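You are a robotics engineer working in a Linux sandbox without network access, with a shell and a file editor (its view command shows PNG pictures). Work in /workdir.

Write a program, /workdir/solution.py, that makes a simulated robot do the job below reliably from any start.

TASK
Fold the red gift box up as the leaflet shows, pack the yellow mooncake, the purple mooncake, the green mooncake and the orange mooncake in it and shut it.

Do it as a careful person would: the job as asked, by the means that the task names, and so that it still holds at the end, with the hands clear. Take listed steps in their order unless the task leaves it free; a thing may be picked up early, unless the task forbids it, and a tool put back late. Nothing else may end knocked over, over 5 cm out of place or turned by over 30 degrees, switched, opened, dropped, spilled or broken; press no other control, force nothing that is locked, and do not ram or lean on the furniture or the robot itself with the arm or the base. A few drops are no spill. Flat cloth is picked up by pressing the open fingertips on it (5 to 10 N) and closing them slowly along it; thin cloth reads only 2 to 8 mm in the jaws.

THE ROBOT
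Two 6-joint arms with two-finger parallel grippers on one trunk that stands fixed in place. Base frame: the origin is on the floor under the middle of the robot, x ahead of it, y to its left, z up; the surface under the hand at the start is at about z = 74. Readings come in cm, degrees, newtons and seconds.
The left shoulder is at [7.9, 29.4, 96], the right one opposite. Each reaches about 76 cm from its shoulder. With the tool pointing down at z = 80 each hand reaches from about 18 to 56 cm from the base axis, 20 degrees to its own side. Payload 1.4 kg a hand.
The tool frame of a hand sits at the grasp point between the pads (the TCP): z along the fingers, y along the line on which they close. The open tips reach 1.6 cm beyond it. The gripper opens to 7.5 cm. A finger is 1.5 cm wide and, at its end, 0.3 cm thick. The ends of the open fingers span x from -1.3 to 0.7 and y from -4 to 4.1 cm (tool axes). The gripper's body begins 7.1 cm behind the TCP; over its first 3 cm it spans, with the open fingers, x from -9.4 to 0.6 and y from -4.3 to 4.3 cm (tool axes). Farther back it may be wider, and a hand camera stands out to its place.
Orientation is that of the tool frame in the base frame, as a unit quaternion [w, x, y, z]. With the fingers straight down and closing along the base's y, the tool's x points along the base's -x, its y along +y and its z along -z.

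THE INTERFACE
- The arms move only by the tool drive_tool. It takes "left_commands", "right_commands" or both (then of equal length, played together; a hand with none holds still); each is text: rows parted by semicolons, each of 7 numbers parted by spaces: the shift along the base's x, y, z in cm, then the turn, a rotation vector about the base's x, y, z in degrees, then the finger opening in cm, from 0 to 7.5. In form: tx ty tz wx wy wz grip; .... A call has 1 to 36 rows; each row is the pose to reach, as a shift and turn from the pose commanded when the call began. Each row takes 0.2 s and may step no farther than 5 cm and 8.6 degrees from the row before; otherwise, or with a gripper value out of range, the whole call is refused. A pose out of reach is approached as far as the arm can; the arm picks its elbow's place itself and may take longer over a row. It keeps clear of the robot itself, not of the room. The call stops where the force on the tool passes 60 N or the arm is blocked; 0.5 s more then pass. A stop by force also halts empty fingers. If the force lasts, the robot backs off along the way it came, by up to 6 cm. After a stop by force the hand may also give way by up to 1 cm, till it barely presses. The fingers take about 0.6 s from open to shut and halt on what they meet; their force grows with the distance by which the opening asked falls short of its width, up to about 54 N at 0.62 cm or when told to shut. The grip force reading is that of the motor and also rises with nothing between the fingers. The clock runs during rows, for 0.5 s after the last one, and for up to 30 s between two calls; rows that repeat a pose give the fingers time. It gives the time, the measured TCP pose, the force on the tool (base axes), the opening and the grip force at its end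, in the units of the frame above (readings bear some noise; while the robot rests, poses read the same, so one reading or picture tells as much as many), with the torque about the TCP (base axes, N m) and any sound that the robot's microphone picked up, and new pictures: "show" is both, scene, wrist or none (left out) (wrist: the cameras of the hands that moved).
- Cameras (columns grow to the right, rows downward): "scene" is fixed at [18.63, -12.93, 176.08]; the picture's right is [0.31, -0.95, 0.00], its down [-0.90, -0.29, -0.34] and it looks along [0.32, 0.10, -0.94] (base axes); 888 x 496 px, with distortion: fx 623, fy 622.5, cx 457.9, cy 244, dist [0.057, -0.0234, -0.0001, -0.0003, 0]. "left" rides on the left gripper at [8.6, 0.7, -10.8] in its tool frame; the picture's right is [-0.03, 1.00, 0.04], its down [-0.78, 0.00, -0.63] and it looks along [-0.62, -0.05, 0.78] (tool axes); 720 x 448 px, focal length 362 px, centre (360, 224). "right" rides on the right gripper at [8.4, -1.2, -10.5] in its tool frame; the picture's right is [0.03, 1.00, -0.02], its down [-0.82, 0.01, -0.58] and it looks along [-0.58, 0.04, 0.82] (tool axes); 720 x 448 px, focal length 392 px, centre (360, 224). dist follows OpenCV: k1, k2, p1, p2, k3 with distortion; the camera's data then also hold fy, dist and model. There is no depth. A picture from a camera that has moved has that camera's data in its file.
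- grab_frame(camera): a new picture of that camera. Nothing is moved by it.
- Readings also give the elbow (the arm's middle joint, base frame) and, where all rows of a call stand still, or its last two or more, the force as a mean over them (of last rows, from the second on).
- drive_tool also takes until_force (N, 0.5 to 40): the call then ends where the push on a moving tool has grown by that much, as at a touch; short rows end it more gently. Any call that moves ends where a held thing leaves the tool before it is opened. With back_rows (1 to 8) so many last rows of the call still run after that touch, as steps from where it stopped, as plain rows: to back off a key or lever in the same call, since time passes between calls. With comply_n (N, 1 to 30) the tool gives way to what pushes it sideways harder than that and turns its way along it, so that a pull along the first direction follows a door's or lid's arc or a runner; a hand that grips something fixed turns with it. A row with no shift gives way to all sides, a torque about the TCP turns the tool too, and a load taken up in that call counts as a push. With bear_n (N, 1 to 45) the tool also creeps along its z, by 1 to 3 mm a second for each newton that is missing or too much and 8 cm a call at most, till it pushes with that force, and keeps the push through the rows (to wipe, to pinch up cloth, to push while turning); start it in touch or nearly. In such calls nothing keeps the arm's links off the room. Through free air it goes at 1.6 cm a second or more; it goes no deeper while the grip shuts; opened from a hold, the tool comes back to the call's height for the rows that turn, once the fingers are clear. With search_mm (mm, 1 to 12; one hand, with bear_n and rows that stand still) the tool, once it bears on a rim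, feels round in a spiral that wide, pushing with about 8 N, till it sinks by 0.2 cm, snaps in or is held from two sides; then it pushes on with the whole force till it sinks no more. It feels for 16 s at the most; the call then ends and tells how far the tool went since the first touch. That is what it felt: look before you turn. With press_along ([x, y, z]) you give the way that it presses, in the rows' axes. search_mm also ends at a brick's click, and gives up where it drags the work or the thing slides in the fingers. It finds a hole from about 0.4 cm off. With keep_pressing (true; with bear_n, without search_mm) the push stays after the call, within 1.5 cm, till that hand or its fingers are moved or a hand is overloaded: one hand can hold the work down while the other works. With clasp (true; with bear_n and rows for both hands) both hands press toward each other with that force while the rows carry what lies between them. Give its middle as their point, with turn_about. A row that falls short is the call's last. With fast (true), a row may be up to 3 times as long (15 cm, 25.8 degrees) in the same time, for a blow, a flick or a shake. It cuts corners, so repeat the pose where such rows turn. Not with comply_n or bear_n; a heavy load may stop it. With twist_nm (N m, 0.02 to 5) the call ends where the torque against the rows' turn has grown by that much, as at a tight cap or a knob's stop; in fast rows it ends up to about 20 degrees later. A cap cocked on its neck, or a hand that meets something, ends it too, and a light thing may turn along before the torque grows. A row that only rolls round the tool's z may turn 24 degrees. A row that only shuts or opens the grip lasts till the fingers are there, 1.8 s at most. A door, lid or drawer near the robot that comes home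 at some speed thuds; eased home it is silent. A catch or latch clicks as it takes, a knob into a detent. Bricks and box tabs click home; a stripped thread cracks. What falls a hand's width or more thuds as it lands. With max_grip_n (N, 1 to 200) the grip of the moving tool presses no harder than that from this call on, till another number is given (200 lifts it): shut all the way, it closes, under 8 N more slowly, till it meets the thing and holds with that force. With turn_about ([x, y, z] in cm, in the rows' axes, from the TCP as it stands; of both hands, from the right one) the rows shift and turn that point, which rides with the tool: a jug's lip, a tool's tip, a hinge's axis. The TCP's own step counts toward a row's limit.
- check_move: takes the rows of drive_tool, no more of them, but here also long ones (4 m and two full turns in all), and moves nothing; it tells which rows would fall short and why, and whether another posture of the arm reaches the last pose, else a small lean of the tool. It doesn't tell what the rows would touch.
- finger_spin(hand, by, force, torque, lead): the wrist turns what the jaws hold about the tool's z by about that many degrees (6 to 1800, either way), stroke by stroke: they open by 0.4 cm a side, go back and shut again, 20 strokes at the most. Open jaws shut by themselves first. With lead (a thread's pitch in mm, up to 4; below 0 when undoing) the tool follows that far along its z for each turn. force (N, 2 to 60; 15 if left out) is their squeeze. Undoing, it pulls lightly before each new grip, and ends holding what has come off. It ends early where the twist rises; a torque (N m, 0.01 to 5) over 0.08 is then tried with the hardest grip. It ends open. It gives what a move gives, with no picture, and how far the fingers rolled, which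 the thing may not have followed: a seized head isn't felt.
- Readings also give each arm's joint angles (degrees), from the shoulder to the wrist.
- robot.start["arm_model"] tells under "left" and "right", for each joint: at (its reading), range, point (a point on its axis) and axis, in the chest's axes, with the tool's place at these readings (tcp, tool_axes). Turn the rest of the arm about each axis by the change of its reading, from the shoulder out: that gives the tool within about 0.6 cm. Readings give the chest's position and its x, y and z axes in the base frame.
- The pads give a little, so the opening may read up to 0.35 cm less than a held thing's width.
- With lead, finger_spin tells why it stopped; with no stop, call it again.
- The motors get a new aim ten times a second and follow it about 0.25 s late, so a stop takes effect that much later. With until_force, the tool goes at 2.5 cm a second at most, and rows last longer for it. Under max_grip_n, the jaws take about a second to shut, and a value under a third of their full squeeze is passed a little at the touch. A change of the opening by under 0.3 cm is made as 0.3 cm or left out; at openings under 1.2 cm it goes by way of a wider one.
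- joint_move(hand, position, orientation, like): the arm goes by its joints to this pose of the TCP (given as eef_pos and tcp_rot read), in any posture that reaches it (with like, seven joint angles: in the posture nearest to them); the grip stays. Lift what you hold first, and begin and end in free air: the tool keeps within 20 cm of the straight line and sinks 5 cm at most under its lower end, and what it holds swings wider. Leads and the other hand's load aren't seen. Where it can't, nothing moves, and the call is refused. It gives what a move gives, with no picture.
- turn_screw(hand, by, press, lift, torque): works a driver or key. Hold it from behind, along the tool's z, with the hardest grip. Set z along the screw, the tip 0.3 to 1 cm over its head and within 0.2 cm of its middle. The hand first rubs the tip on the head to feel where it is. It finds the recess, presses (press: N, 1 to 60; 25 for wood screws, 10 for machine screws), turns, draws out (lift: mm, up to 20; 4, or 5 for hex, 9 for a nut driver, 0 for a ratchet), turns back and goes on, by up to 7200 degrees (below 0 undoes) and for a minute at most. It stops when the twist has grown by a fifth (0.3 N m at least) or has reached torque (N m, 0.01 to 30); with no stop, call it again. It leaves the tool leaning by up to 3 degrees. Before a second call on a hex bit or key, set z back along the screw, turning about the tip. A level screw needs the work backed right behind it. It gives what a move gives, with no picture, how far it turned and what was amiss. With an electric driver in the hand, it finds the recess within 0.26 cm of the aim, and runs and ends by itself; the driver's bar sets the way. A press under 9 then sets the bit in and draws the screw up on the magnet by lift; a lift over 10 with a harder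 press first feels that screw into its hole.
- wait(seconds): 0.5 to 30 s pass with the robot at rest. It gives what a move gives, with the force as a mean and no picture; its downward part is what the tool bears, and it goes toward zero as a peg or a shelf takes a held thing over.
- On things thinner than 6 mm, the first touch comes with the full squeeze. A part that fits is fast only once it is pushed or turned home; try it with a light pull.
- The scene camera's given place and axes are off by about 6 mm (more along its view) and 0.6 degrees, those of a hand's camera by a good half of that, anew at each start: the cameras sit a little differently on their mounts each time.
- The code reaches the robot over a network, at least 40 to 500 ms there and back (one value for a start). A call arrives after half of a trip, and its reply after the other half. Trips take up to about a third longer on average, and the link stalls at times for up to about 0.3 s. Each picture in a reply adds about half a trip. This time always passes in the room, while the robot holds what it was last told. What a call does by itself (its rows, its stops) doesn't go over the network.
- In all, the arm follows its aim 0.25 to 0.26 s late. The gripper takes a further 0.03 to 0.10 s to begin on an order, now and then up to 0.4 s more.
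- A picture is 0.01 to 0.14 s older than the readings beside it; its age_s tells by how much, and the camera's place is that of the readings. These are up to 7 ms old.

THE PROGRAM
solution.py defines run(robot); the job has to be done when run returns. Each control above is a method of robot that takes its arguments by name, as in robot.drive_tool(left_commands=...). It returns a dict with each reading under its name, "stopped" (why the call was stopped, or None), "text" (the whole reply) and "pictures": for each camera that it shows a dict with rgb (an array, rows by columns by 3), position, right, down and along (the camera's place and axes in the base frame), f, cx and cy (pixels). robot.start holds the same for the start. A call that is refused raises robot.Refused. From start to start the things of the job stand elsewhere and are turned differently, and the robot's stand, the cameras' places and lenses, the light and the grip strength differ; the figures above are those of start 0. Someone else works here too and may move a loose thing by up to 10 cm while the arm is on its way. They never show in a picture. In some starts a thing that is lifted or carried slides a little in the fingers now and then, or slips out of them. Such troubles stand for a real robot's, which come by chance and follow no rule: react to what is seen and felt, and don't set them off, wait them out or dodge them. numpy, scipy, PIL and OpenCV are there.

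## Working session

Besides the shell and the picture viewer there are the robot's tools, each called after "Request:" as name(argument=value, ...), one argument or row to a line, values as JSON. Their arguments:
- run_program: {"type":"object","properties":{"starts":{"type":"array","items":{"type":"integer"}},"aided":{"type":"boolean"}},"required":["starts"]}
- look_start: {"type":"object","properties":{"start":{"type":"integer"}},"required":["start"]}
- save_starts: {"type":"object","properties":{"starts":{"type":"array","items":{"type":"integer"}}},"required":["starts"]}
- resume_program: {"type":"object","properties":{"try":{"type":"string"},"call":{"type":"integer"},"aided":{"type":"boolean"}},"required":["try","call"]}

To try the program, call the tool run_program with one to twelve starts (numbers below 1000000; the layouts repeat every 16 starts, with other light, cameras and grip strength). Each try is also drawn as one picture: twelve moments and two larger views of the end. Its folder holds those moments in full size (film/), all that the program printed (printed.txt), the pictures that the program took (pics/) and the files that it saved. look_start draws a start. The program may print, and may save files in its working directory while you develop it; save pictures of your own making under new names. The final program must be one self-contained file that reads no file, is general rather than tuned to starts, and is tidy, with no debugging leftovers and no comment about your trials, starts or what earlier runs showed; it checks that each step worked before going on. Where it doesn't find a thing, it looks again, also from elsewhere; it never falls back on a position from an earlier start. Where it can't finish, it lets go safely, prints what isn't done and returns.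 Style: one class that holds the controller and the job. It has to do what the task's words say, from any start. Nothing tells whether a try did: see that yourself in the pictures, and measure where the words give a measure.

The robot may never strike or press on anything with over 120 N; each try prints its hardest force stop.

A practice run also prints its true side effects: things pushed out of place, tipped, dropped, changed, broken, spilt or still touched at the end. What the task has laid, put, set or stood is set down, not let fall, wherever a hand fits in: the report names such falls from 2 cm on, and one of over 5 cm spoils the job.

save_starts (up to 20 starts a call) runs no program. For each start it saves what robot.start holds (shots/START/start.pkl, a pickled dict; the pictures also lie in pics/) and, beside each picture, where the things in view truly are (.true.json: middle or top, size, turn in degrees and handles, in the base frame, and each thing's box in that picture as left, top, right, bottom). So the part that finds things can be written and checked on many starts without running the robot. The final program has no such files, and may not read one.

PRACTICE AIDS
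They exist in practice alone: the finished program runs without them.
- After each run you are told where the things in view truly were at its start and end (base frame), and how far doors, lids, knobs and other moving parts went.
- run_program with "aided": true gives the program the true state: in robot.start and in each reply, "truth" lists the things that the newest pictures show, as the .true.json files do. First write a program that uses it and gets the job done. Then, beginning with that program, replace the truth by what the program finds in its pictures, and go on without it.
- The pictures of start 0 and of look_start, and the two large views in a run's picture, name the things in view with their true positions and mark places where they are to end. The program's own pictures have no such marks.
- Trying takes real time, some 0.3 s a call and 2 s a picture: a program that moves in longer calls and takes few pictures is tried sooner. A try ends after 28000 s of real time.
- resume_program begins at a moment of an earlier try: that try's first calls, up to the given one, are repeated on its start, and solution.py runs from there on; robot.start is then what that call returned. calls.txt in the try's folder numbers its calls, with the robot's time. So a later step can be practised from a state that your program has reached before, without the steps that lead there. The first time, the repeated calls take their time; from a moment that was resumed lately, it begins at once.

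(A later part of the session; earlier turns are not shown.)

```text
truly, at the end (base frame, cm): red gift box middle [45.5, 1.9, 73.3], turned -88.0 degrees; yellow mooncake middle [49.1, -1.2, 74.6], turned 1.0 degrees; red gift box inside top [45.9, 1.9, 73.5], turned -88.0 degrees; purple mooncake middle [43.5, 5.3, 74.6], turned 2.0 degrees; green mooncake middle [43.7, -1.6, 74.6], turned 1.0 degrees; orange mooncake middle [48.9, 5.4, 74.6], turned -88.0 degrees; red gift box left wall top middle [45.2, 11.4, 79.6], turned to 93.7 degrees (shut 90.0, open 0.0); red gift box left front ear middle [41.6, 11.3, 76.4], turned to 89.6 degrees (shut 90.0, open 0.0); red gift box left outer wall middle [45.2, 11.7, 76.5], turned to 89.6 degrees (shut 90.0, open 0.0); red gift box left inner wall middle [45.2, 11.0, 76.5], turned to 85.6 degrees (shut 90.0, open 0.0); red gift box left lid wing middle [45.3, 10.3, 77.1], turned to 98.3 degrees (shut 90.0, open 0.0); red gift box right wall top middle [45.8, -7.6, 79.6], turned to 91.3 degrees (shut 90.0, open 0.0); red gift box right outer wall middle [45.8, -7.9, 76.5], turned to 89.6 degrees (shut 90.0, open 0.0); red gift box right inner wall middle [45.8, -7.2, 76.5], turned to 88.1 degrees (shut 90.0, open 0.0); red gift box right lid wing middle [45.8, -6.5, 77.1], turned to 97.9 degrees (shut 90.0, open 0.0); red gift box lid middle [45.6, 1.9, 79.4], turned to 91.5 degrees (shut 90.0, open 0.0)
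truly, parts that move: red gift box left front ear turns from 90 (shut) to 0 (open) degrees: -0 at the start, -2.8 to 147.1 on the way, 89.6 at the end; red gift box front wall turns from 90 (shut) to 0 (open) degrees: 0 at the start, -1.6 to 136.6 on the way, 89.5 at the end; red gift box left outer wall turns from 90 (shut) to 0 (open) degrees: 0 at the start, -0.1 to 90.8 on the way, 89.6 at the end; red gift box left wall top turns from 90 (shut) to 0 (open) degrees: 0 at the start, 0 to 94.9 on the way, 93.7 at the end; red gift box left inner wall turns from 90 (shut) to 0 (open) degrees: 0 at the start, -0.1 to 130.1 on the way, 85.6 at the end; red gift box right back ear turns from 90 (shut) to 0 (open) degrees: 0 at the start, 0 to 149.7 on the way, 89.6 at the end; red gift box right lid wing turns from 90 (shut) to 0 (open) degrees: 0 at the start, 0 to 164.3 on the way, 97.9 at the end; red gift box left back ear turns from 90 (shut) to 0 (open) degrees: 0 at the start, 0 to 149.8 on the way, 89.6 at the end

start 210: the program ran to its end; ended at 1688 s after 925 calls; force stops 0; side effects: none; picture: runs/154_start210/film.png
truly, at the start (base frame, cm): red gift box middle [31.3, 3.1, 75.1], turned -77.0 degrees; yellow mooncake middle [47.7, -17.3, 76.1], turned -56.0 degrees; red gift box inside top [31.7, 3.2, 75.2], turned -77.0 degrees; purple mooncake middle [26.5, 32.5, 76.1], turned -9.0 degrees; green mooncake middle [37.4, -28.9, 76.1], turned -58.0 degrees; orange mooncake middle [45.0, 39.2, 76.1], turned -109.0 degrees; red gift box right outer wall middle [34.2, -9.6, 75.1], turned to 0.0 degrees (shut 90.0, open 0.0); red gift box right wall top middle [34.9, -13.0, 75.1], turned to 0.0 degrees (shut 90.0, open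 0.0); red gift box right front ear middle [24.8, -11.0, 75.1], turned to -0.0 degrees (shut 90.0, open 0.0); red gift box right inner wall middle [35.7, -16.3, 75.1], turned to 0.0 degrees (shut 90.0, open 0.0); red gift box left outer wall middle [28.4, 15.8, 75.1], turned to 0.0 degrees (shut 90.0, open 0.0); red gift box left wall top middle [27.6, 19.2, 75.1], turned to 0.0 degrees (shut 90.0, open 0.0); red gift box right back ear middle [43.2, -6.8, 75.1], turned to 0.0 degrees (shut 90.0, open 0.0); red gift box left inner wall middle [26.8, 22.5, 75.1], turned to 0.0 degrees (shut 90.0, open 0.0); red gift box left back ear middle [37.7, 17.3, 75.1], turned to 0.0 degrees (shut 90.0, open 0.0); red gift box front wall middle [22.0, 1.0, 75.1], turned to 0.0 degrees (shut 90.0, open 0.0)
truly, at the end (base frame, cm): red gift box middle [43.9, -2.6, 75.1], turned -91.0 degrees; red gift box right wall top middle [43.7, -12.1, 81.3], turned to 93.7 degrees (shut 90.0, open 0.0); red gift box right outer wall middle [43.7, -12.4, 78.2], turned to 89.6 degrees (shut 90.0, open 0.0); red gift box right inner wall middle [43.7, -11.7, 78.2], turned to 85.6 degrees (shut 90.0, open 0.0); red gift box right lid wing middle [43.7, -11.0, 78.8], turned to 95.5 degrees (shut 90.0, open 0.0); red gift box left wall top middle [44.0, 6.9, 81.4], turned to 90.6 degrees (shut 90.0, open 0.0); red gift box left outer wall middle [44.0, 7.3, 78.2], turned to 89.6 degrees (shut 90.0, open 0.0); red gift box left inner wall middle [44.0, 6.6, 78.3], turned to 88.8 degrees (shut 90.0, open 0.0); red gift box left lid wing middle [44.0, 6.1, 78.8], turned to 90.1 degrees (shut 90.0, open 0.0); red gift box lid middle [43.9, -2.6, 81.1], turned to 91.2 degrees (shut 90.0, open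 0.0); red gift box front wall middle [37.4, -2.5, 78.2], turned to 89.4 degrees (shut 90.0, open 0.0); red gift box tuck flap middle [37.7, -2.5, 78.1], turned to 88.4 degrees (shut 90.0, open 0.0); red gift box back wall middle [50.2, -2.7, 78.2], turned to 90.9 degrees (shut 90.0, open 0.0)
truly, parts that move: red gift box right outer wall turns from 90 (shut) to 0 (open) degrees: 0 at the start, -0.1 to 91.7 on the way, 89.6 at the end; red gift box right wall top turns from 90 (shut) to 0 (open) degrees: 0 at the start, 0 to 95 on the way, 93.7 at the end; red gift box right front ear turns from 90 (shut) to 0 (open) degrees: -0 at the start, -2 to 148.9 on the way, 89.6 at the end; red gift box right inner wall turns from 90 (shut) to 0 (open) degrees: 0 at the start, 0 to 129.5 on the way, 85.6 at the end; red gift box left outer wall turns from 90 (shut) to 0 (open) degrees: 0 at the start, -0.1 to 90.5 on the way, 89.6 at the end; red gift box left wall top turns from 90 (shut) to 0 (open) degrees: 0 at the start, 0 to 95 on the way, 90.6 at the end; red gift box right back ear turns from 90 (shut) to 0 (open) degrees: 0 at the start, 0 to 148.8 on the way, 89.6 at the end; red gift box left inner wall turns from 90 (shut) to 0 (open) degrees: 0 at the start, 0 to 140.5 on the way, 88.8 at the end

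start 213: the program ran to its end; ended at 1495 s after 916 calls; force stops 0; side effects: none; picture: runs/154_start213/film.png
truly, at the start (base frame, cm): red gift box middle [32.4, -5.8, 75.0], turned -108.0 degrees; yellow mooncake middle [38.5, 33.1, 76.0], turned -167.0 degrees; red gift box inside top [32.7, -5.9, 75.1], turned -108.0 degrees; purple mooncake middle [34.0, -49.9, 76.0], turned 70.0 degrees; green mooncake middle [47.4, -32.9, 76.0], turned -75.0 degrees; orange mooncake middle [50.1, 15.8, 76.0], turned 141.0 degrees; red gift box right wall top middle [27.2, -21.5, 75.0], turned to 0.0 degrees (shut 90.0, open 0.0); red gift box right inner wall middle [26.2, -24.7, 75.0], turned to 0.0 degrees (shut 90.0, open 0.0); red gift box right back ear middle [37.5, -20.5, 75.0], turned to 0.0 degrees (shut 90.0, open 0.0); red gift box right outer wall middle [28.3, -18.2, 75.0], turned to 0.0 degrees (shut 90.0, open 0.0); red gift box right front ear middle [19.6, -14.6, 75.0], turned to -0.0 degrees (shut 90.0, open 0.0); red gift box right lid wing middle [47.1, -22.2, 75.0], turned to 0.0 degrees (shut 90.0, open 0.0); red gift box back wall middle [41.5, -8.8, 75.0], turned to -0.0 degrees (shut 90.0, open 0.0); red gift box lid middle [50.4, -11.7, 75.0], turned to -0.0 degrees (shut 90.0, open 0.0); red gift box front wall middle [23.3, -2.9, 75.0], turned to 0.0 degrees (shut 90.0, open 0.0); red gift box left inner wall middle [38.5, 13.1, 75.0], turned to 0.0 degrees (shut 90.0, open 0.0)
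truly, at the end (base frame, cm): red gift box left wall top middle [45.5, 9.8, 81.3], turned to 89.9 degrees (shut 90.0, open 0.0); red gift box right wall top middle [46.0, -9.3, 81.3], turned to 93.2 degrees (shut 90.0, open 0.0); red gift box left outer wall middle [45.5, 10.1, 78.1], turned to 89.6 degrees (shut 90.0, open 0.0); red gift box right outer wall middle [46.0, -9.6, 78.1], turned to 89.6 degrees (shut 90.0, open 0.0); red gift box left inner wall middle [45.5, 9.4, 78.2], turned to 89.5 degrees (shut 90.0, open 0.0); red gift box left lid wing middle [45.6, 8.6, 78.7], turned to 98.3 degrees (shut 90.0, open 0.0); red gift box right inner wall middle [46.0, -8.9, 78.1], turned to 86.1 degrees (shut 90.0, open 0.0); red gift box right lid wing middle [46.0, -8.1, 78.7], turned to 98.4 degrees (shut 90.0, open 0.0); red gift box front wall middle [39.3, 0.1, 78.1], turned to 89.4 degrees (shut 90.0, open 0.0); red gift box lid middle [45.8, 0.2, 81.0], turned to 91.2 degrees (shut 90.0, open 0.0); red gift box tuck flap middle [39.7, 0.1, 78.0], turned to 88.4 degrees (shut 90.0, open 0.0); red gift box back wall middle [52.1, 0.4, 78.1], turned to 91.0 degrees (shut 90.0, open 0.0)
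truly, parts that move: red gift box right wall top turns from 90 (shut) to 0 (open) degrees: 0 at the start, 0 to 94.4 on the way, 93.2 at the end; red gift box right inner wall turns from 90 (shut) to 0 (open) degrees: 0 at the start, 0 to 137.3 on the way, 86.1 at the end; red gift box right back ear turns from 90 (shut) to 0 (open) degrees: 0 at the start, 0 to 148.2 on the way, 89.9 at the end; red gift box right outer wall turns from 90 (shut) to 0 (open) degrees: 0 at the start, -0.1 to 90.5 on the way, 89.6 at the end; red gift box right front ear turns from 90 (shut) to 0 (open) degrees: -0 at the start, -2.9 to 151.7 on the way, 89.6 at the end; red gift box right lid wing turns from 90 (shut) to 0 (open) degrees: 0 at the start, -0.1 to 167.4 on the way, 98.4 at the end; red gift box back wall turns from 90 (shut) to 0 (open) degrees: -0 at the start, -0 to 108 on the way, 91 at the end; red gift box lid turns from 90 (shut) to 0 (open) degrees: -0 at the start, -4.4 to 91.2 on the way, 91.2 at the end

start 214: the program ran to its end; ended at 1992 s after 960 calls; force stops 0; side effects: moon red bean broken; picture: runs/154_start214/film.png
truly, at the start (base frame, cm): red gift box middle [45.2, 13.5, 73.2], turned -53.0 degrees; yellow mooncake middle [69.6, -20.7, 74.2], turned 40.0 degrees; red gift box inside top [45.5, 13.8, 73.4], turned -53.0 degrees; purple mooncake middle [53.0, 46.9, 74.2], turned -135.0 degrees; green mooncake middle [58.6, -10.8, 74.2], turned 88.0 degrees; orange mooncake middle [39.5, 40.7, 74.2], turned -163.0 degrees; red gift box left inner wall middle [33.1, 29.3, 73.2], turned to 0.0 degrees (shut 90.0, open 0.0); red gift box left wall top middle [35.2, 26.6, 73.2], turned to 0.0 degrees (shut 90.0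, open 0.0); red gift box left back ear middle [45.2, 29.1, 73.2], turned to 0.0 degrees (shut 90.0, open 0.0); red gift box left outer wall middle [37.3, 23.8, 73.2], turned to 0.0 degrees (shut 90.0, open 0.0); red gift box left lid wing middle [53.6, 33.9, 73.2], turned to 0.0 degrees (shut 90.0, open 0.0); red gift box left front ear middle [30.2, 17.6, 73.2], turned to -0.0 degrees (shut 90.0, open 0.0); red gift box back wall middle [52.8, 19.4, 73.2], turned to -0.0 degrees (shut 90.0, open 0.0); red gift box lid middle [60.2, 25.1, 73.2], turned to -0.0 degrees (shut 90.0, open 0.0); red gift box front wall middle [37.6, 7.7, 73.2], turned to 0.0 degrees (shut 90.0, open 0.0); red gift box tuck flap middle [67.4, 30.6, 73.2], turned to -0.0 degrees (shut 90.0, open 0.0)
truly, at the end (base frame, cm): red gift box right wall top middle [47.1, -10.3, 79.5], turned to 93.8 degrees (shut 90.0, open 0.0); red gift box left wall top middle [47.3, 8.8, 79.6], turned to 86.6 degrees (shut 90.0, open 0.0); red gift box right outer wall middle [47.1, -10.6, 76.4], turned to 89.6 degrees (shut 90.0, open 0.0); red gift box right lid wing middle [47.1, -9.4, 76.9], turned to 90.2 degrees (shut 90.0, open 0.0); red gift box right inner wall middle [47.1, -9.9, 76.4], turned to 85.6 degrees (shut 90.0, open 0.0); red gift box left outer wall middle [47.3, 9.1, 76.4], turned to 89.6 degrees (shut 90.0, open 0.0); red gift box left inner wall middle [47.3, 8.4, 76.5], turned to 92.7 degrees (shut 90.0, open 0.0); red gift box left lid wing middle [47.3, 7.8, 76.9], turned to 93.6 degrees (shut 90.0, open 0.0); red gift box front wall middle [40.7, -0.7, 76.4], turned to 89.4 degrees (shut 90.0, open 0.0); red gift box tuck flap middle [41.1, -0.7, 76.3], turned to 88.2 degrees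 (shut 90.0, open 0.0); red gift box lid middle [47.3, -0.7, 79.3], turned to 91.4 degrees (shut 90.0, open 0.0)
truly, parts that move: red gift box left inner wall turns from 90 (shut) to 0 (open) degrees: 0 at the start, 0 to 131.3 on the way, 92.7 at the end; red gift box left wall top turns from 90 (shut) to 0 (open) degrees: 0 at the start, -0.2 to 90.3 on the way, 86.6 at the end; red gift box left back ear turns from 90 (shut) to 0 (open) degrees: 0 at the start, 0 to 146.5 on the way, 89.6 at the end; red gift box left outer wall turns from 90 (shut) to 0 (open) degrees: 0 at the start, -0.1 to 91.3 on the way, 89.6 at the end; red gift box left lid wing turns from 90 (shut) to 0 (open) degrees: 0 at the start, -2.6 to 157.1 on the way, 93.6 at the end; red gift box left front ear turns from 90 (shut) to 0 (open) degrees: -0 at the start, -2.9 to 152.8 on the way, 89.6 at the end; red gift box back wall turns from 90 (shut) to 0 (open) degrees: -0 at the start, -0 to 114.5 on the way, 90.7 at the end; red gift box lid turns from 90 (shut) to 0 (open) degrees: -0 at the start, -3.6 to 91.4 on the way, 91.4 at the end
```

```bash
cd /workdir; ls runs/154_start214 | head; ls runs/154_start214/pics | wc -l; head -c 1500 runs/154_start214/calls.txt; grep -n -i "crack\|thud" runs/154_start2*/calls.txt | cut -c1-200 | head
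```

```text
calls.txt
film
film.png
pics
printed.txt
solution.py
282
1 3.8 s drive_tool
2 6.0 s drive_tool
3 6.5 s grab_frame
4 9.7 s drive_tool
5 10.2 s grab_frame
6 13.0 s drive_tool
7 13.5 s grab_frame
8 16.6 s drive_tool
9 17.1 s grab_frame
10 20.0 s drive_tool
11 20.6 s grab_frame
12 23.0 s drive_tool
13 28.0 s drive_tool
14 28.5 s grab_frame
15 31.9 s drive_tool
16 32.4 s grab_frame
17 35.2 s drive_tool
18 35.8 s grab_frame
19 39.1 s drive_tool
20 39.6 s grab_frame
21 44.5 s drive_tool
22 45.1 s grab_frame
23 47.6 s drive_tool
24 48.1 s grab_frame
25 50.6 s grab_frame
26 54.1 s drive_tool
27 54.6 s grab_frame
28 55.6 s grab_frame
29 60.1 s drive_tool
30 60.6 s grab_frame
31 61.5 s grab_frame
32 64.7 s drive_tool
33 65.2 s grab_frame
34 66.2 s grab_frame
35 69.4 s drive_tool
36 69.9 s grab_frame
37 73.8 s drive_tool
38 74.3 s grab_frame
39 77.3 s drive_tool
40 78.5 s drive_tool
41 79.8 s drive_tool
42 81.0 s drive_tool
43 82.4 s drive_tool
44 82.9 s grab_frame
45 85.0 s drive_tool
46 86.3 s drive_tool
47 87.6 s drive_tool
48 88.8 s drive_tool
49 90.1 s drive_tool
50 92.0 s drive_tool
51 94.2 s drive_tool
52 96.8 s drive_tool
53 99.6 s drive_tool
54 101.8 s drive_tool
55 104.5 s drive_tool
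56 107.1 s drive_tool
57 109.7 s drive_tool
58 112.0 s drive_tool
59 115.3 s drive_tool
60 116.5 s drive_tool
61 117.7 s drive_tool
62 120.0 s drive_tool
63 121.3 s drive_tool
64 122.5 s drive_tool
65 123.7 s drive_tool
66 125.0 s drive_tool
67 126.9 s drive_tool
68 129.3 s drive_tool
69 131.5 s drive_tool
70 133.0 s drive_tool
71 135.1 s drive_tool
72 1
```

```bash
cd /workdir; sh go.sh "$(python3 -c 'import dev;print(dev.ALL)');s.clear_hands()"; cat src/d_job.py
```

```text
    # ------------------------------------------------------------------------ handling

    def park(self, hand):
        self.travel(hand, Way((33, 34, 97), tool(0, 15), 7.5), WORLD)
        self.idle.add(hand)

    @staticmethod
    def gazing(axes, target, distance=30):
        """The waypoint from which the hand's camera has the target in clear view beside the open fingers."""
        return Way(target - axes @ (distance * np.array([-.42, 0, .9]) + EYE), axes, 7.5)

    def survey(self):
        """Finds the blank and learns, by looking at it from several sides, where the hands truly are."""
        views = [self.view(camera, picture) for camera, picture in self.robot.start['pictures'].items()]
        self.find_blank(views)
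        self.observe(views=views)
        self.find_leaflet(views)
        self.park('right')
        seen = []
        for hand in SIDE:
            views = []
            for yaw, ahead, inward, distance in ((-10, 20, 25, 30), (-65, 25, 0, 30), (-30, 25, -15, 34), (15, 10, 25, 34)):
                self.travel(hand, self.roomiest(hand, [
                    self.gazing(tool(yaw - SIDE[hand] * self.state[3] - round_by, ahead, inward), (x, 3, 0), distance)
                    for x in (5, 10) for round_by in (0, 25, -25, 50)]))
                views.append(self.view(hand))
                self.observe(views=views[-1:])
            self.find_fingertips(views)
            self.travel(hand, Way((38, 30, 99), tool(-25, 30), 7.5), WORLD)
            seen.append(self.view(hand))
            self.park(hand)
        seen.append(self.view('scene'))
        if self.observe(views=seen[-1:]) < .5:
            raise Unfinished('the blank is not to be seen')
        self.find_leaflet(seen)
        self.table_front = self.on_table(self.obstacles('left')[0].data)[:, 0].min() + 2

    def hold_down(self, hand, at, axes, grip, force):
        """Pins the card to the table."""
        spot = np.array([*at, CARD])
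        self.travel(hand, Way(spot + 4 * Z, axes, grip))
        self.move(hand, Way(spot + Z), Way(spot), Way(), Way(push=-force * Z), speed=1)
        self.holding.add(hand)

    def hold_floor(self, hand, wall=90):
        """Pins the box by its floor, clear of the lid up to this angle of the back wall."""
        ways = [Way(np.array([x, 3, CARD]), tool(yaw, ahead, inward), 0, -24 * Z) for x in (-1, -3) for ahead in (25, 35)
                for yaw, inward in ((-45, 0), (-15, 0), (-50, -15), (-75, -15), (-75, -28), (-100, -28), (-100, 0))]
        way = self.roomiest(hand, ways, 4.5, angles={'back wall': wall})
        self.hold_down(hand, way.at[:2], way.axes, way.grip, 24)

    def slide_box(self, hand, goal):
        """Slides the box, which the hand has pinched, over the table to a place."""
        start, push = self.state[:4].copy(), self.frame(hand)[1].T @ self.push[hand]
        self.move(hand, Way(push=0 * Z))
        held = Way(*self.tip(hand))
        span = goal[:3] + turn(Z * goal[3]) @ held.at - start[:3] - turn(Z * start[3]) @ held.at
        places = np.linspace(start, goal, 3 + int(np.linalg.norm(span) / .8 + abs(goal[3] - start[3]) / 3))
        self.play(hand, [(self.solve(hand, held._replace(at=held.at + .1 * Z), place), self.grip[hand], 0 * Z) for place in places])
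        self.state[:4] = goal + np.r_[(self.frame(hand, goal)[1] @ (self.tip(hand, place=goal)[0] - held.at))[:2], 0, 0]
        self.move(hand, held._replace(push=push))
        self.expect(slide=2)

    def astride_flap(self, hand, flap, angle, grip=0, away=0):
        """The waypoint with the jaws astride a wing or the tuck of the raised lid."""
        x, y = (RIDGE + 2.2, 6.2) if flap == 'tuck flap' else (FLOOR_X + WALL + 4.5, LID_Y + 2.8)
        spin, shift = self.posed(hand, flap, {flap: angle})
        axes = spin @ turn(Y * 90) @ tool(-90, np.interp(self.angle('back wall'), (55, 80), (88, 72)))
        return Way(spin @ (x, y + away, CARD / 2) + shift, axes, grip)

    def take_flap(self, hand, flap):
        self.travel(hand, self.astride_flap(hand, flap, self.angle(flap), 4, 6))
        self.move(hand, self.astride_flap(hand, flap, self.angle(flap), 4), speed=1)
        self.settle(hand)
        self.pinch(hand)

    def leave_flap(self, hand):
        at, axes = self.tip(hand, self.aim[hand])
        self.move(hand, Way(grip=3), Way(), Way(at - 6 * axes[:, 2]))

    def slide_blank(self, hand, goal):
        wing = hand + ' lid wing'
        self.park(OTHER[hand])
        self.take_flap(hand, wing)
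        self.slide_box(hand, goal)
        self.leave_flap(hand)
        self.inspect(hand, 'back wall')

    def slide_tray(self, hand, goal):
        self.park(OTHER[hand])
        if self.locked:
            self.hold_wall(hand)
        else:
            self.hold_front(hand, 0)
        self.slide_box(hand, goal)
        self.inspect(hand, 'front wall')

    def let_go(self, hand, opening=2.6):
        """Eases the push, opens the jaws and draws the hand up and back."""
        at, axes = self.tip(hand)
        self.holding.discard(hand)
        self.move(hand, Way(push=0 * Z), Way(grip=max(self.width(hand), opening)), Way(), Way(at - 3 * axes[:, 2] + 5 * Z))
        self.idle.add(hand)

    def lever(self, hand, panel, spot, length, axes):
        """Bends a flat flap up: one finger pins the card at a spot of the crease, the other's pad lifts the edge."""
        span, edge = min(7.5, length + 1.6), np.array([spot[0], spot[1] + length, 0])

        def tilted(angle, about, reach, **more):
            return Way(about + turn(X * angle) @ Y * reach, turn(X * angle) @ axes, **more)

        def levered(angle):
            return tilted(angle, edge - span * Y + CARD * Z, span / 2, push=-26 * Z)

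        self.park(OTHER[hand])
        beside = tilted(-4.5, edge + .9 * Y, -span / 2, grip=span)
        self.travel(hand, beside._replace(at=beside.at + 4 * Z))
        self.move(hand, Way(beside.at + Z), speed=1)
        self.settle(hand)
        self.contact[hand] = outer = Y @ axes * SIDE[hand] * span / 2
        self.move(hand, Way(beside.at - .15 * Z), Way(), Way(push=-3 * Z), Way(beside.at + (0, -1.6, -.15), push=(0, -2.5, -3)), speed=.4)
        edge[1] = self.tip(hand)[0][1] + span / 2
        self.move(hand, tilted(-4, edge, -span / 2, push=(0, -2, -8)), Way(push=(0, -1.5, -26)))
        steps = list(np.linspace(-2.2, -.2, 5))     # the jaws close bit by bit as the load passes to the inner finger
        for angle in np.arange(-3.5, 6, .5):
            self.contact[hand] = outer * np.interp(angle, (-4, -.5), (1, -1))
            self.move(hand, tilted(angle, edge, -span / 2), Way())
            while steps and max(turn_of(self.tip(hand)[1] @ axes.T)[0], angle - 5) > steps[0]:
                self.play(hand, [(self.aim[hand], self.grip[hand] - .31, self.push[hand])] * 2, max_grip_n=10)
                span, steps = self.width(hand), steps[1:]
            if not steps:
                break
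        self.move(hand, *map(levered, np.r_[angle:angle + 4:.5, angle + 5:48:9j]))
        self.dwell(3)
        self.move(hand, *map(levered, np.linspace(48, 24, 5)))
        self.move(hand, Way(grip=span, push=-2 * Z), Way(grip=7.5, push=0 * Z))
        self.move(hand, Way(self.tip(hand)[0] + (0, 2, 5)), speed=1)
        self.expect({panel: 18}, slide=2)
        self.inspect(hand, panel)

    def inspect(self, hand, *panels, otherwise=None):
        """Looks at these panels, from further sides too while their creases stay in doubt."""
        spin, shift = self.posed(hand, panels[0], {})
        target = spin[:, :2] @ (PANELS[panels[0]].outline.mean(0) * (1, SIDE[hand])) + shift
        distance, aheads = 32, (15, 0, 30, 45, 60)
        if target[2] > 6:
            target, distance, aheads = np.array([3, 1, min(target[2], 11)]), 37, (40, 25, 55)
        for yaw, inward in ((-60, 0), (-20, 20), (-95, 0)):
            self.travel(hand, self.roomiest(hand, [self.gazing(tool(yaw, ahead, inward), target, distance) for ahead in aheads]))
            self.idle.add(hand)
            if self.observe(hand, 'scene', otherwise=otherwise) < SURE:
                self.refind()
            elif all(self.doubt[CREASE[name], CREASE[name]] < 16 for name in panels):
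                break

    def refind(self):
        """Searches for a box that is not as expected, and sets it down again if it has rocked back."""
        hands = [hand for hand in SIDE if hand in self.idle]
        for hand in hands:
            self.travel(hand, self.gazing(tool(-55, 25), (42, 0, TABLE), 42), WORLD)
            self.idle.add(hand)
        if not self.holding and not self.locked:
            self.expect({'back wall': min(self.angle('back wall'), set_after(90))})
        views, state, doubt, results = [self.view(camera) for camera in (*hands, 'scene')], self.state, self.doubt, []
        for rock in (0, self.angle('back wall')):
            self.state, self.doubt = self.search(views, np.r_[state[:ROCK], rock]), doubt.copy()
            self.expect({name: self.angle(name) for name in CREASE if abs(self.angle(name)) > 8 and name not in self.locked}, 2)
            results.append((self.observe(views=views), self.state, self.doubt))
        share, self.state, self.doubt = max(results, key=lambda result: result[0])
        if share < SURE:
            self.state, self.doubt = state, doubt
            raise Unfinished('the box is not to be made out')
        if self.state[ROCK] > 10:
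            arc = [Way(FLOOR_X * X + turn(Y * rock) @ (-7, 3, CARD), tool(-70, 25, 15), 0)
                   for rock in np.linspace(self.state[ROCK] + 20, 0, 9)]
            self.travel('left', arc[0])
            self.move('left', *arc, speed=.6)
            self.state[ROCK] = 0
            self.let_go('left')
            self.expect(slide=2)

    def squeeze(self, hand, force):
        self.play(hand, [(self.aim[hand], 0, self.push[hand])] * 5, max_grip_n=force)

    def pinch(self, hand, force=50, thickness=CARD):
        self.squeeze(hand, force)
        if not thickness / 3 < self.width(hand) < thickness + .6:
            raise Unfinished(f'the {hand} hand has missed the card')

    def dwell(self, seconds=5):
        """Gives a bent crease the time to set."""
        self.take(self.robot.wait(seconds=seconds))

    def posed(self, hand, panel, angles):
        """The turn and the shift of a panel at these crease angles, in the terms of the hand's waypoints."""
        mirror = np.array([1, SIDE[hand], 1])
        spin, shift = (part[NAMES.index(panel)] for part in panel_frames(np.r_[WORLD, self.bent(angles)[4:]]))
        return mirror[:, None] * spin * mirror, shift * mirror

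    def hooked(self, hand, panel, edge, angles, hook, depth, gap=0):
        """The waypoint at which the pad of the hindmost finger bears a panel's edge, and later its tip the face.

        `hook` gives the axes, the opening, and the push toward the panel's crease and on its face."""
        spin, shift = self.posed(hand, panel, angles)
        out = np.cross(Z, PANELS[panel].axis) * (1, SIDE[hand], 1)
        spoke, face = spin @ out, spin[:, 2]
        on_pad = spoke @ out > -hook.axes[:, 2] @ out
        forward = -np.sign(hook.axes[:, 1] @ out) * hook.axes[:, 1]
        pad = np.cross(forward, np.cross(out, Z)) if on_pad else spoke
        at = spin @ (*edge, 0) + shift - depth * pad - (gap + .1) * face + forward * hook.grip / 2
        return hook._replace(at=at, push=np.array([-spoke, face]).T @ hook.push * (gap <= 0))

    def against(self, hand, panel, spot, angle, axes, gap=0):
        """The waypoint at which the shut fingers hold a panel at an angle, near a spot of its outside."""
        index, (_, pivot, hinge, outline) = NAMES.index(panel), PANELS[panel]
        mirror = np.array([1, SIDE[hand], 1])
        spin, shift = (part[index] for part in panel_frames(np.r_[WORLD, self.bent({panel: angle})[4:]]))
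        spin, spot = mirror[:, None] * spin, np.array([*spot, 0]) * mirror
        edges = FINGER_EDGES @ axes.T @ spin
        level = edges[FINGER_EDGES[:, 2] == 0]
        weights = np.exp(5 * level[:, 2])
        tip = spot - weights @ level / weights.sum()
        edges += tip
        over = (BOUNDS[index, :, :2] @ edges[:, :2].T < BOUNDS[index, :, 2:]).all(0)
        tip[2] -= edges[over, 2].max(initial=0) + gap
        strain = max(0, angle - max(self.angle(panel), set_after(angle))) * (gap <= 0)
        force = SPRING * np.ptp(outline @ hinge[:2]) * strain / np.cross(hinge, spot - pivot)[2]
        return Way(spin @ tip + shift * mirror, axes, 0, force * spin[:, 2])

    @staticmethod
    def spread(way, grip):
        """The waypoint with the jaws open and the inner finger where the shut ones were."""
        return way._replace(at=way.at + way.axes[:, 1] * grip / 2, grip=grip)

    @staticmethod
    def on_wing(lid, wing, out, grip, wall=None):
        """The waypoint with the jaws astride a wing, for these slopes of the lid, the wing and the back wall."""
        wall = lid if wall is None else wall
        rise, face = turn(-Y * lid)[:, ::2].T
        spoke, across = cos(wing) * Y + sin(wing) * face, sin(wing) * Y - cos(wing) * face
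        along = -cos(12) * spoke + sin(12) * rise
        at = ((FLOOR_X, LID_Y, CARD / 2) + turn(-Y * wall) @ X * WALL + 6.5 * rise + out * spoke
              - across * (grip - CARD) / 2)
        return Way(at, np.array([np.cross(across, along), across, along]).T, grip, face * wall / 30)

    def on_side_flap(self, slope, out, grip):
        way = self.on_wing(0, slope, out, grip)
        return Way(way.at + (-19, FLOOR_Y + WALL + WALL_TOP - LID_Y, 0), way.axes @ turn(-Y * 18), grip)

    def bend_side_flap(self, hand):
        flap = hand + ' inner wall'
        self.bend(flap, 10, lambda: self.lever(hand, flap, (.3, FLOOR_Y + WALL + WALL_TOP), FLAP - WALL - WALL_TOP, tool(0, 25)))

    def hold_side_flap(self, hand):
        self.bend_side_flap(hand)
        under, lift = self.on_side_flap(37, 0, 4.5), min(1.1, self.angle(hand + ' inner wall') / 21)
        self.travel(hand, under._replace(at=under.at + (0, 8, 3)))
        self.move(hand, Way(under.at + (0, 7.5, lift)), speed=.7)
        self.settle(hand)
        self.move(hand, Way(under.at + (0, 3.8, lift)), Way(self.on_side_flap(37, 0, 1.5).at + (0, 3.6, lift + .2), grip=1.5),
                  self.on_side_flap(37, 3.6, CARD), speed=.5)
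        self.pinch(hand)

    def drag_blank(self, hand, goal):
        """Draws the flat blank to a place by the end of a side flap."""
        self.hold_side_flap(hand)
        self.slide_box(hand, self.state[:4] - 2.5 * np.r_[turn(Z * self.leaflet[3]) @ X, 0])
        self.slide_box(hand, goal)
        self.leave_flap(hand)
        self.inspect(hand, 'back wall')

    def lift_back_wall(self, hand):
        """Lifts the lid, and the back wall with it, by one of its wings."""
        helper, wing = OTHER[hand], hand + ' lid wing'
        if self.angle(wing) < 15:
            self.lever(hand, wing, (20, LID_Y), WING, tool(0, 33))
        under, lift = self.on_wing(0, 37, 0, 4.5), np.clip(self.angle(wing) / 33, .4, .8)
< truncated lines 278-338 >
..., 55)
        way = self.astride_front(hand, start, 4.5, hold)
        self.travel(hand, way._replace(at=way.at - 6 * way.axes[:, 2]))
        self.move(hand, way, speed=1)
        self.settle(hand)
        self.pinch(hand)
        self.slide_box(hand, np.r_[42, self.state[1:3], 3 * SIDE[hand]])
        self.swing_front_wall(hand, start, 141, hold)

    def swing_front_wall(self, hand, start, most, hold):
        def swing(*ends):
            self.move(hand, *(self.astride_front(hand, angle, 0, hold)._replace(push=-max(0, angle - rest) / 18 * Z)
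                              for angle in np.linspace(*ends, 9)), speed=.7)

        rest = set_after(most)
        swing(start, most)
        self.dwell(8)
        swing(most, rest)
        self.expect({'front wall': rest})
        self.leave_flap(hand)
        self.inspect(hand, 'front wall')

    def steady(self, hand, hold, panel):
        """Has the other hand take hold of the box, unless it has one, and looks how the panel lies then."""
        if OTHER[hand] not in self.holding:
            self.expect()
            self.inspect(hand, panel)
            hold(OTHER[hand])
            self.expect()
            self.inspect(hand, panel)

    def fold_ear(self, hand, wall, angle=150):
        """Turns an ear of a standing wall in, and so far beyond that it stays along the floor's edge."""
        ear, end = f'{hand} {wall} ear', END[wall]

        def behind(angle, gap=0):
            axes = tool(np.clip((angle - 35) / 2, 0, 50), 0, 55) if end > 0 else tool(-85, 48, np.interp(angle, (50, 140), (-22, 15)))
            return self.against(hand, ear, (9.5 * end, EAR_Y + 4.2), angle, axes, gap)

        self.steady(hand, self.hold_front, ear)
        start = min(self.angle(ear), 0) - 10 * (end < 0)
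        first = behind(start, 1.2)
        self.travel(hand, first._replace(at=first.at + (0, 4, 3)))
        self.move(hand, Way(first.at + ((0, 3.6, 0) if end > 0 else (-1, 5, 0))), first)
        self.follow(hand, map(behind, np.arange(angle, start + 10, -14)[::-1]))
        self.dwell()
        self.move(hand, *(behind(a, .3) for a in np.linspace(angle - 10, 60, 6)))
        self.move(hand, Way(self.tip(hand)[0] + (0, 2, 4)))
        self.expect({ear: set_after(angle)})
        self.inspect(hand, ear)

    def astride_ear(self, hand, wall, fold=90, grip=0):
        ear = hand + ' back ear'
        spin, shift = self.posed(hand, ear, {'back wall': wall, ear: fold})
        return Way(spin @ (9.5, EAR_Y + 3.5, CARD / 2) + shift, tool(0, wall - 43), grip)

    def draw_near(self, hand):
        """Slides the box, which the hand has pinched, so near that the arm need not stretch for the back ear."""
        way = self.astride_ear(hand, self.angle('back wall'))
        places = np.linspace(self.state[:4], np.r_[min(41, self.state[0]), self.state[1:4]], 6)
        self.slide_box(hand, max(places, key=lambda place: min(self.solve(hand, way, place)[2], -35)))

    def hold_ear(self, hand):
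        """Pinches the back wall's folded ear, the handle by which the wall is righted and the box held."""
        way = self.astride_ear(hand, self.angle('back wall'), self.angle(hand + ' back ear'), 3)
        self.travel(hand, way._replace(at=way.at - 5.5 * way.axes[:, 2]))
        self.move(hand, way, speed=1)
        self.settle(hand)
        self.pinch(hand)
        self.holding.add(hand)
        self.lower_ear(hand, 72)

    def lower_ear(self, hand, wall):
        """Turns the back wall to an angle by the ear that the hand holds."""
        at, hinge, start = self.tip(hand)[0], PANELS['back wall'].pivot, self.angle('back wall')
        for angle in np.linspace(start, wall, 3)[1:]:
            spin = turn(Y * (start - angle))
            self.move(hand, Way(hinge + spin @ (at - hinge), tool(0, angle - 43), 0, (30 - angle) / 7 * Z), speed=.5)
        self.expect({'back wall': wall, hand + ' back ear': 90}, 1, 5)

    def hold_front(self, hand, force=18):
        """Pins the box at the foot of the front wall, which the jaws hold a little short of upright."""
        def astride(angle, height, grip):
            return self.astride_front(hand, angle, grip, (height, 4.3, 32))

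        start = self.angle('front wall')
        self.travel(hand, astride(start, 8.5, 3.5))
        self.move(hand, astride(start, 5, 3.5), astride(84, 2, 3), speed=1)
        self.settle(hand)
        self.move(hand, astride(84, 1.2, 1.5), speed=.5)
        self.pinch(hand, 30)
        self.move(hand, astride(84, .3, 0), Way(push=-force * Z))
        self.holding.add(hand)
        self.expect({'front wall': 84}, 1, 3)

    def raise_side(self, hand):
        """Stands a side wall up by the edge of its inner half."""
        chain = [f'{hand} {name}' for name in SIDE_WALL]
        self.steady(hand, self.hold_wall if self.locked else self.hold_front, chain[2])
        start = [self.angle(name) for name in chain]

        def lifted(angle, gap=0):
            angles = dict(zip(chain, np.maximum(start, (angle, angle / 6, 20 * (angle > 5)))))
            hook = Way(None, tool(0, 22, np.interp(angle, (30, 90), (50, 32))), 4.5, (0, angle / 80))
            return self.hooked(hand, chain[2], (-1, FLOOR_Y + FLAP), angles, hook, 2.6, gap)

        first = lifted(0)
        first.at[2] = max(first.at[2], 2.2)
        self.travel(hand, Way(first.at + (0, 3.5, 3), first.axes, first.grip))
        self.move(hand, Way(first.at + 3.5 * Y), speed=.7)
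        self.settle(hand)
        self.move(hand, first, Way(), Way(), *map(lifted, range(10, 91, 10)), speed=.7)
        self.dwell()
        self.move(hand, *(lifted(angle, .6) for angle in range(80, 39, -10)))
        at = self.tip(hand)[0]
        self.move(hand, Way(at + (0, 2.5, 1)), Way(at + (0, 3, 5)))
        self.expect({chain[0]: 50, chain[2]: 20})
        self.inspect(hand, chain[0], chain[2])

    def roll_side(self, hand):
        """Rolls a side wall's inner half over the ears with one finger while the other holds the outer half."""
        chain = [f'{hand} {name}' for name in SIDE_WALL]
        start = [self.angle(name) for name in chain]

        def rolled(outer, bend, lean, gap=0):
            bend = max(bend, start[1] + start[2] - 10)
            top = max(bend / 3, bend - 90)
            spin, shift = self.posed(hand, chain[2], dict(zip(chain, (outer, top, bend - top))))
            at = spin @ (np.interp(bend, (30, 110), (.5, 1.2)), FLOOR_Y + FLAP - 1.5, -.2 - gap) + shift
            across = (.2 + gap + (FLOOR_Y - at[1]) * sin(outer) + at[2] * cos(outer)) / sin(outer + lean)
            return self.spread(Way(at, tool(0, 47, lean), push=-3 * Z * (bend > 100)), across if bend > outer + 7 else 6)

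        first = rolled(start[0], start[1] + start[2], 40, 1.5)
        self.travel(hand, first._replace(at=first.at + (0, 2, 2)))
        self.move(hand, first)
        self.settle(hand)
        self.move(hand, rolled(55, 15, 40), rolled(60, 20, 40), rolled(70, 25, 40), rolled(82, 28, 40), rolled(86, 50, 40), speed=.7)
        for bend, lean in ((70, 36), (90, 30), (110, 24), (135, 18), (155, 10), (170, 0)):
            self.move(hand, rolled(88, bend, lean), speed=.5, max_grip_n=10)
            if bend == 110 and hand == self.first:
                self.lower_ear(OTHER[hand], 91)
        self.squeeze(hand, 10)
        self.squeeze(hand, 40)
        self.holding.add(hand)
        self.expect(dict(zip(chain, (90, 58, 122))), 1, 2)

    def seat_tabs(self, hand):
        """Presses the rolled wall down with the palm while the inner finger alone holds its tabs over the slots."""
        def bearing_down(force, outward=0, gap=0):
            axes = tool(0, 47) @ turn(-X * .7 * outward)
            return Way((-3.4, 9.4, WALL + 2 * CARD + gap) - axes @ HEEL, axes, 2.2, outward * Y - force * Z)

        self.clicks, self.contact[hand] = 0, HEEL
        self.move(OTHER[hand], Way(push=-20 * Z))
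        for outward in (8, 10, 7, 11, 9):
            self.move(hand, bearing_down(0, outward, .7), Way(), Way(), Way(), speed=.4)
            for force in (6, 14, 22, 29, 35):
                if not self.clicks:
                    self.move(hand, bearing_down(force, outward), speed=.4)
                    self.dwell(1.5)
            seated = self.clicks > 0
            if seated:
                self.move(hand, bearing_down(34, 5))
                self.dwell(4)
            self.move(hand, bearing_down(15), bearing_down(0), bearing_down(0, 0, .6))
            self.squeeze(hand, 40)
            if seated:
                break
        self.move(OTHER[hand], Way(push=0 * Z))
        return self.clicks > 0

    def hold_wall(self, hand):
        """Pins the finished tray by its side wall, in front of the wing."""
        ways = [Way(np.array([-1.5, EAR_Y, 3.9]), tool(0, ahead), 3, -20 * Z) for ahead in (46, 39, 32, 25, 18)]
        way = max(ways, key=lambda way: min(0, self.room(hand, way, self.things(), 9)))
        self.travel(hand, way._replace(at=way.at + (-2, 0, 4.5)))
        self.move(hand, Way(way.at), speed=1)
        self.settle(hand)
        self.pinch(hand, 50, 3 * CARD)
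        self.move(hand, Way(push=-16 * Z))
        self.holding.add(hand)

    def twist(self, hand, flap, most):
        """Pinches a flap of the raised lid and turns it to an angle."""
        rest = set_after(most)
        self.recentre(hand)
        self.steady(hand, self.hold_wall, 'lid')
        self.take_flap(hand, flap)
        self.move(hand, *(self.astride_flap(hand, flap, angle) for angle in np.linspace(self.angle(flap), most, 9)), speed=.7)
        self.dwell()
        self.move(hand, *(self.astride_flap(hand, flap, angle) for angle in np.linspace(most, rest, 4)))
        self.leave_flap(hand)
        self.expect({flap: rest})
        self.inspect(hand, flap, 'lid')

    def fold_wing(self, hand):
        """Turns a wing round onto the lid and presses it flat there, so that it springs back only to upright."""
        wing = hand + ' lid wing'
        self.bend(wing, 45, lambda: self.twist(hand, wing, 104))
        self.steady(hand, self.hold_wall, 'lid')
        spin, shift = self.posed(hand, 'lid', {})
        crease = spin @ (FLOOR_X + WALL + 4.8, LID_Y, 0) + shift

        def sweeping(before, beside, grip, push=(0, 0)):
            return self.spread(Way(crease + (-before, beside, 0), tool(-90, 71), push=-np.array([*push, 0])), grip)

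        self.travel(hand, sweeping(3.3, 6.5, 5.2))
        self.move(hand, sweeping(3.3, 3, 5.2))
        self.follow(hand, [sweeping(3.7, 1, 5.2, (.8, 2.5)), sweeping(3.7, 0, 5.2, (.2, 3)),
                           sweeping(3.5, -1.3, 4.6, (0, 3)), sweeping(2.7, -2.4, 3, (0, 3))])
        self.move(hand, sweeping(1.2, -3.1, 1.3, (0, 1.5)), speed=.6, max_grip_n=50)
        self.dwell(10)
        self.move(hand, sweeping(3, -2.5, 4), sweeping(3.7, 0, 5), sweeping(3.7, 6, 5))
        self.expect({wing: 100})
        self.inspect(hand, wing)

    def hold_rim(self, hand):
        """Pins the tray by the top of its side wall, from outside the sweep of the lid."""
        way = Way(np.array([-3.3, 9.2, WALL + .8]), tool(-90, 66), 4)
        self.travel(hand, way._replace(at=way.at + (0, 2, 3)))
        self.move(hand, Way(way.at + .7 * Z), speed=.7)
        self.settle(hand)
        self.move(hand, Way(way.at - .2 * Z), Way(), Way(push=-20 * Z), speed=.4)
        self.holding.add(hand)
        if self.tip(hand)[0][2] < WALL - 2:
            raise Unfinished(f'the {hand} hand has slipped off the wall')

    def astride_ridge(self, hand, lid, tuck, gap=0):
        """The waypoint with one fingertip on the tuck and, once the lid is low enough, the other on the lid."""
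        angles, points, faces = {'lid': lid, 'tuck flap': tuck, 'back wall': 90}, [], []
        for panel, x in (('tuck flap', 3.2), ('lid', -2.3)):
            spin, shift = self.posed(hand, panel, angles)
            points.append(spin @ (RIDGE + x, -1, -.2) + shift)
            faces.append(spin[:, 2])
        span = points[1] - points[0]
        axes = tool(-90, np.interp(lid, (0, 45), (42, 20)), -max(-8, bearing(span[0], span[2])))
        way = Way(points[0] - gap * axes[:, 2], axes, push=(faces[0] * (tuck - 45) / 14 + faces[1] * lid / 30) * (gap <= 0))
        return self.spread(way, np.linalg.norm(span))

    def open_lid(self, hand):
        """Stands the lid up again, with a finger's pad under the tuck that has stayed outside."""
        def under(lid, gap=0, away=0):
            spin, shift = self.posed(hand, 'tuck flap', {'lid': lid})
            axes = turn(-Y * min(lid + self.angle('tuck flap'), 85)) @ tool(-90, 72)
            push = spin[:, 2] * min(0, lid - 50) / 25 * (gap <= 0)
            return self.spread(Way(spin @ (RIDGE + 3.3, 5.5 + away, CARD + gap) + shift, axes, push=push), 5.5)

        self.steady(hand, self.hold_rim, 'lid')
        start = self.angle('lid')
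        self.travel(hand, under(start, 2.7, 6))
        self.settle(hand)
        self.move(hand, under(start, 2.7), under(start), speed=.7)
        self.steer(hand, map(under, np.linspace(start, -14, 10)))
        self.dwell(10)
        self.move(hand, under(0, 1), under(10, 1.5), under(10, 1.5, 6))
        self.expect({'lid': 10, 'tuck flap': 50})
        self.inspect(hand, 'tuck flap', 'lid')

    def on_lid(self, hand, lid, force, lean=0):
        """The waypoint with the fingertips pressing on the lid, close to its ridge."""
        spin, shift = self.posed(hand, 'lid', {'lid': lid, 'back wall': 90})
        axes, grip = tool(-90, 20, -lean), 4.6 - lean / 55
        return Way(spin @ (RIDGE - 2.3, -1, -.2) + shift - axes[:, 1] * grip / 2, axes, grip, force * spin[:, 2])

    def shut_lid(self, hand):
        """Lowers the lid and bends the tuck in behind the front wall."""
        self.steady(hand, self.hold_rim, 'lid')
        lid, tuck = self.angle('lid'), self.angle('tuck flap')
        path = np.r_[np.linspace((lid, tuck), (52, 68), 8), np.linspace((52, 75), (55, 114), 7), np.linspace((57, 114), (72, 106), 6)]
        self.travel(hand, self.astride_ridge(hand, lid, tuck, 2))
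        self.move(hand, self.astride_ridge(hand, lid, tuck, .2), speed=.6)
        self.steer(hand, [self.astride_ridge(hand, *angles) for angles in path])
        self.move(hand, self.on_lid(hand, 74, 3, 40), speed=.7)
        self.release()
        self.move(hand, *(self.on_lid(hand, lid, 4, lean) for lid, lean in ((80, 27), (83, 17), (86, 8), (88, 0))), speed=.4)
        self.press_lid(hand)

    def press_lid(self, hand):
        if hand in self.idle:
            self.travel(hand, self.on_lid(hand, self.angle('lid') - 15, 0))
        self.move(hand, self.on_lid(hand, 90, 4), speed=.4)
        self.move(hand, self.on_lid(hand, 91, 15))
        self.dwell(10)
        self.lid_home = self.tip(hand)[0][2] < WALL + .6
        self.let_go(hand)
        self.expect({'lid': 90, 'tuck flap': 90}, spread=8)
        self.inspect(hand, 'lid', otherwise={'lid': 55, 'tuck flap': 55})
```

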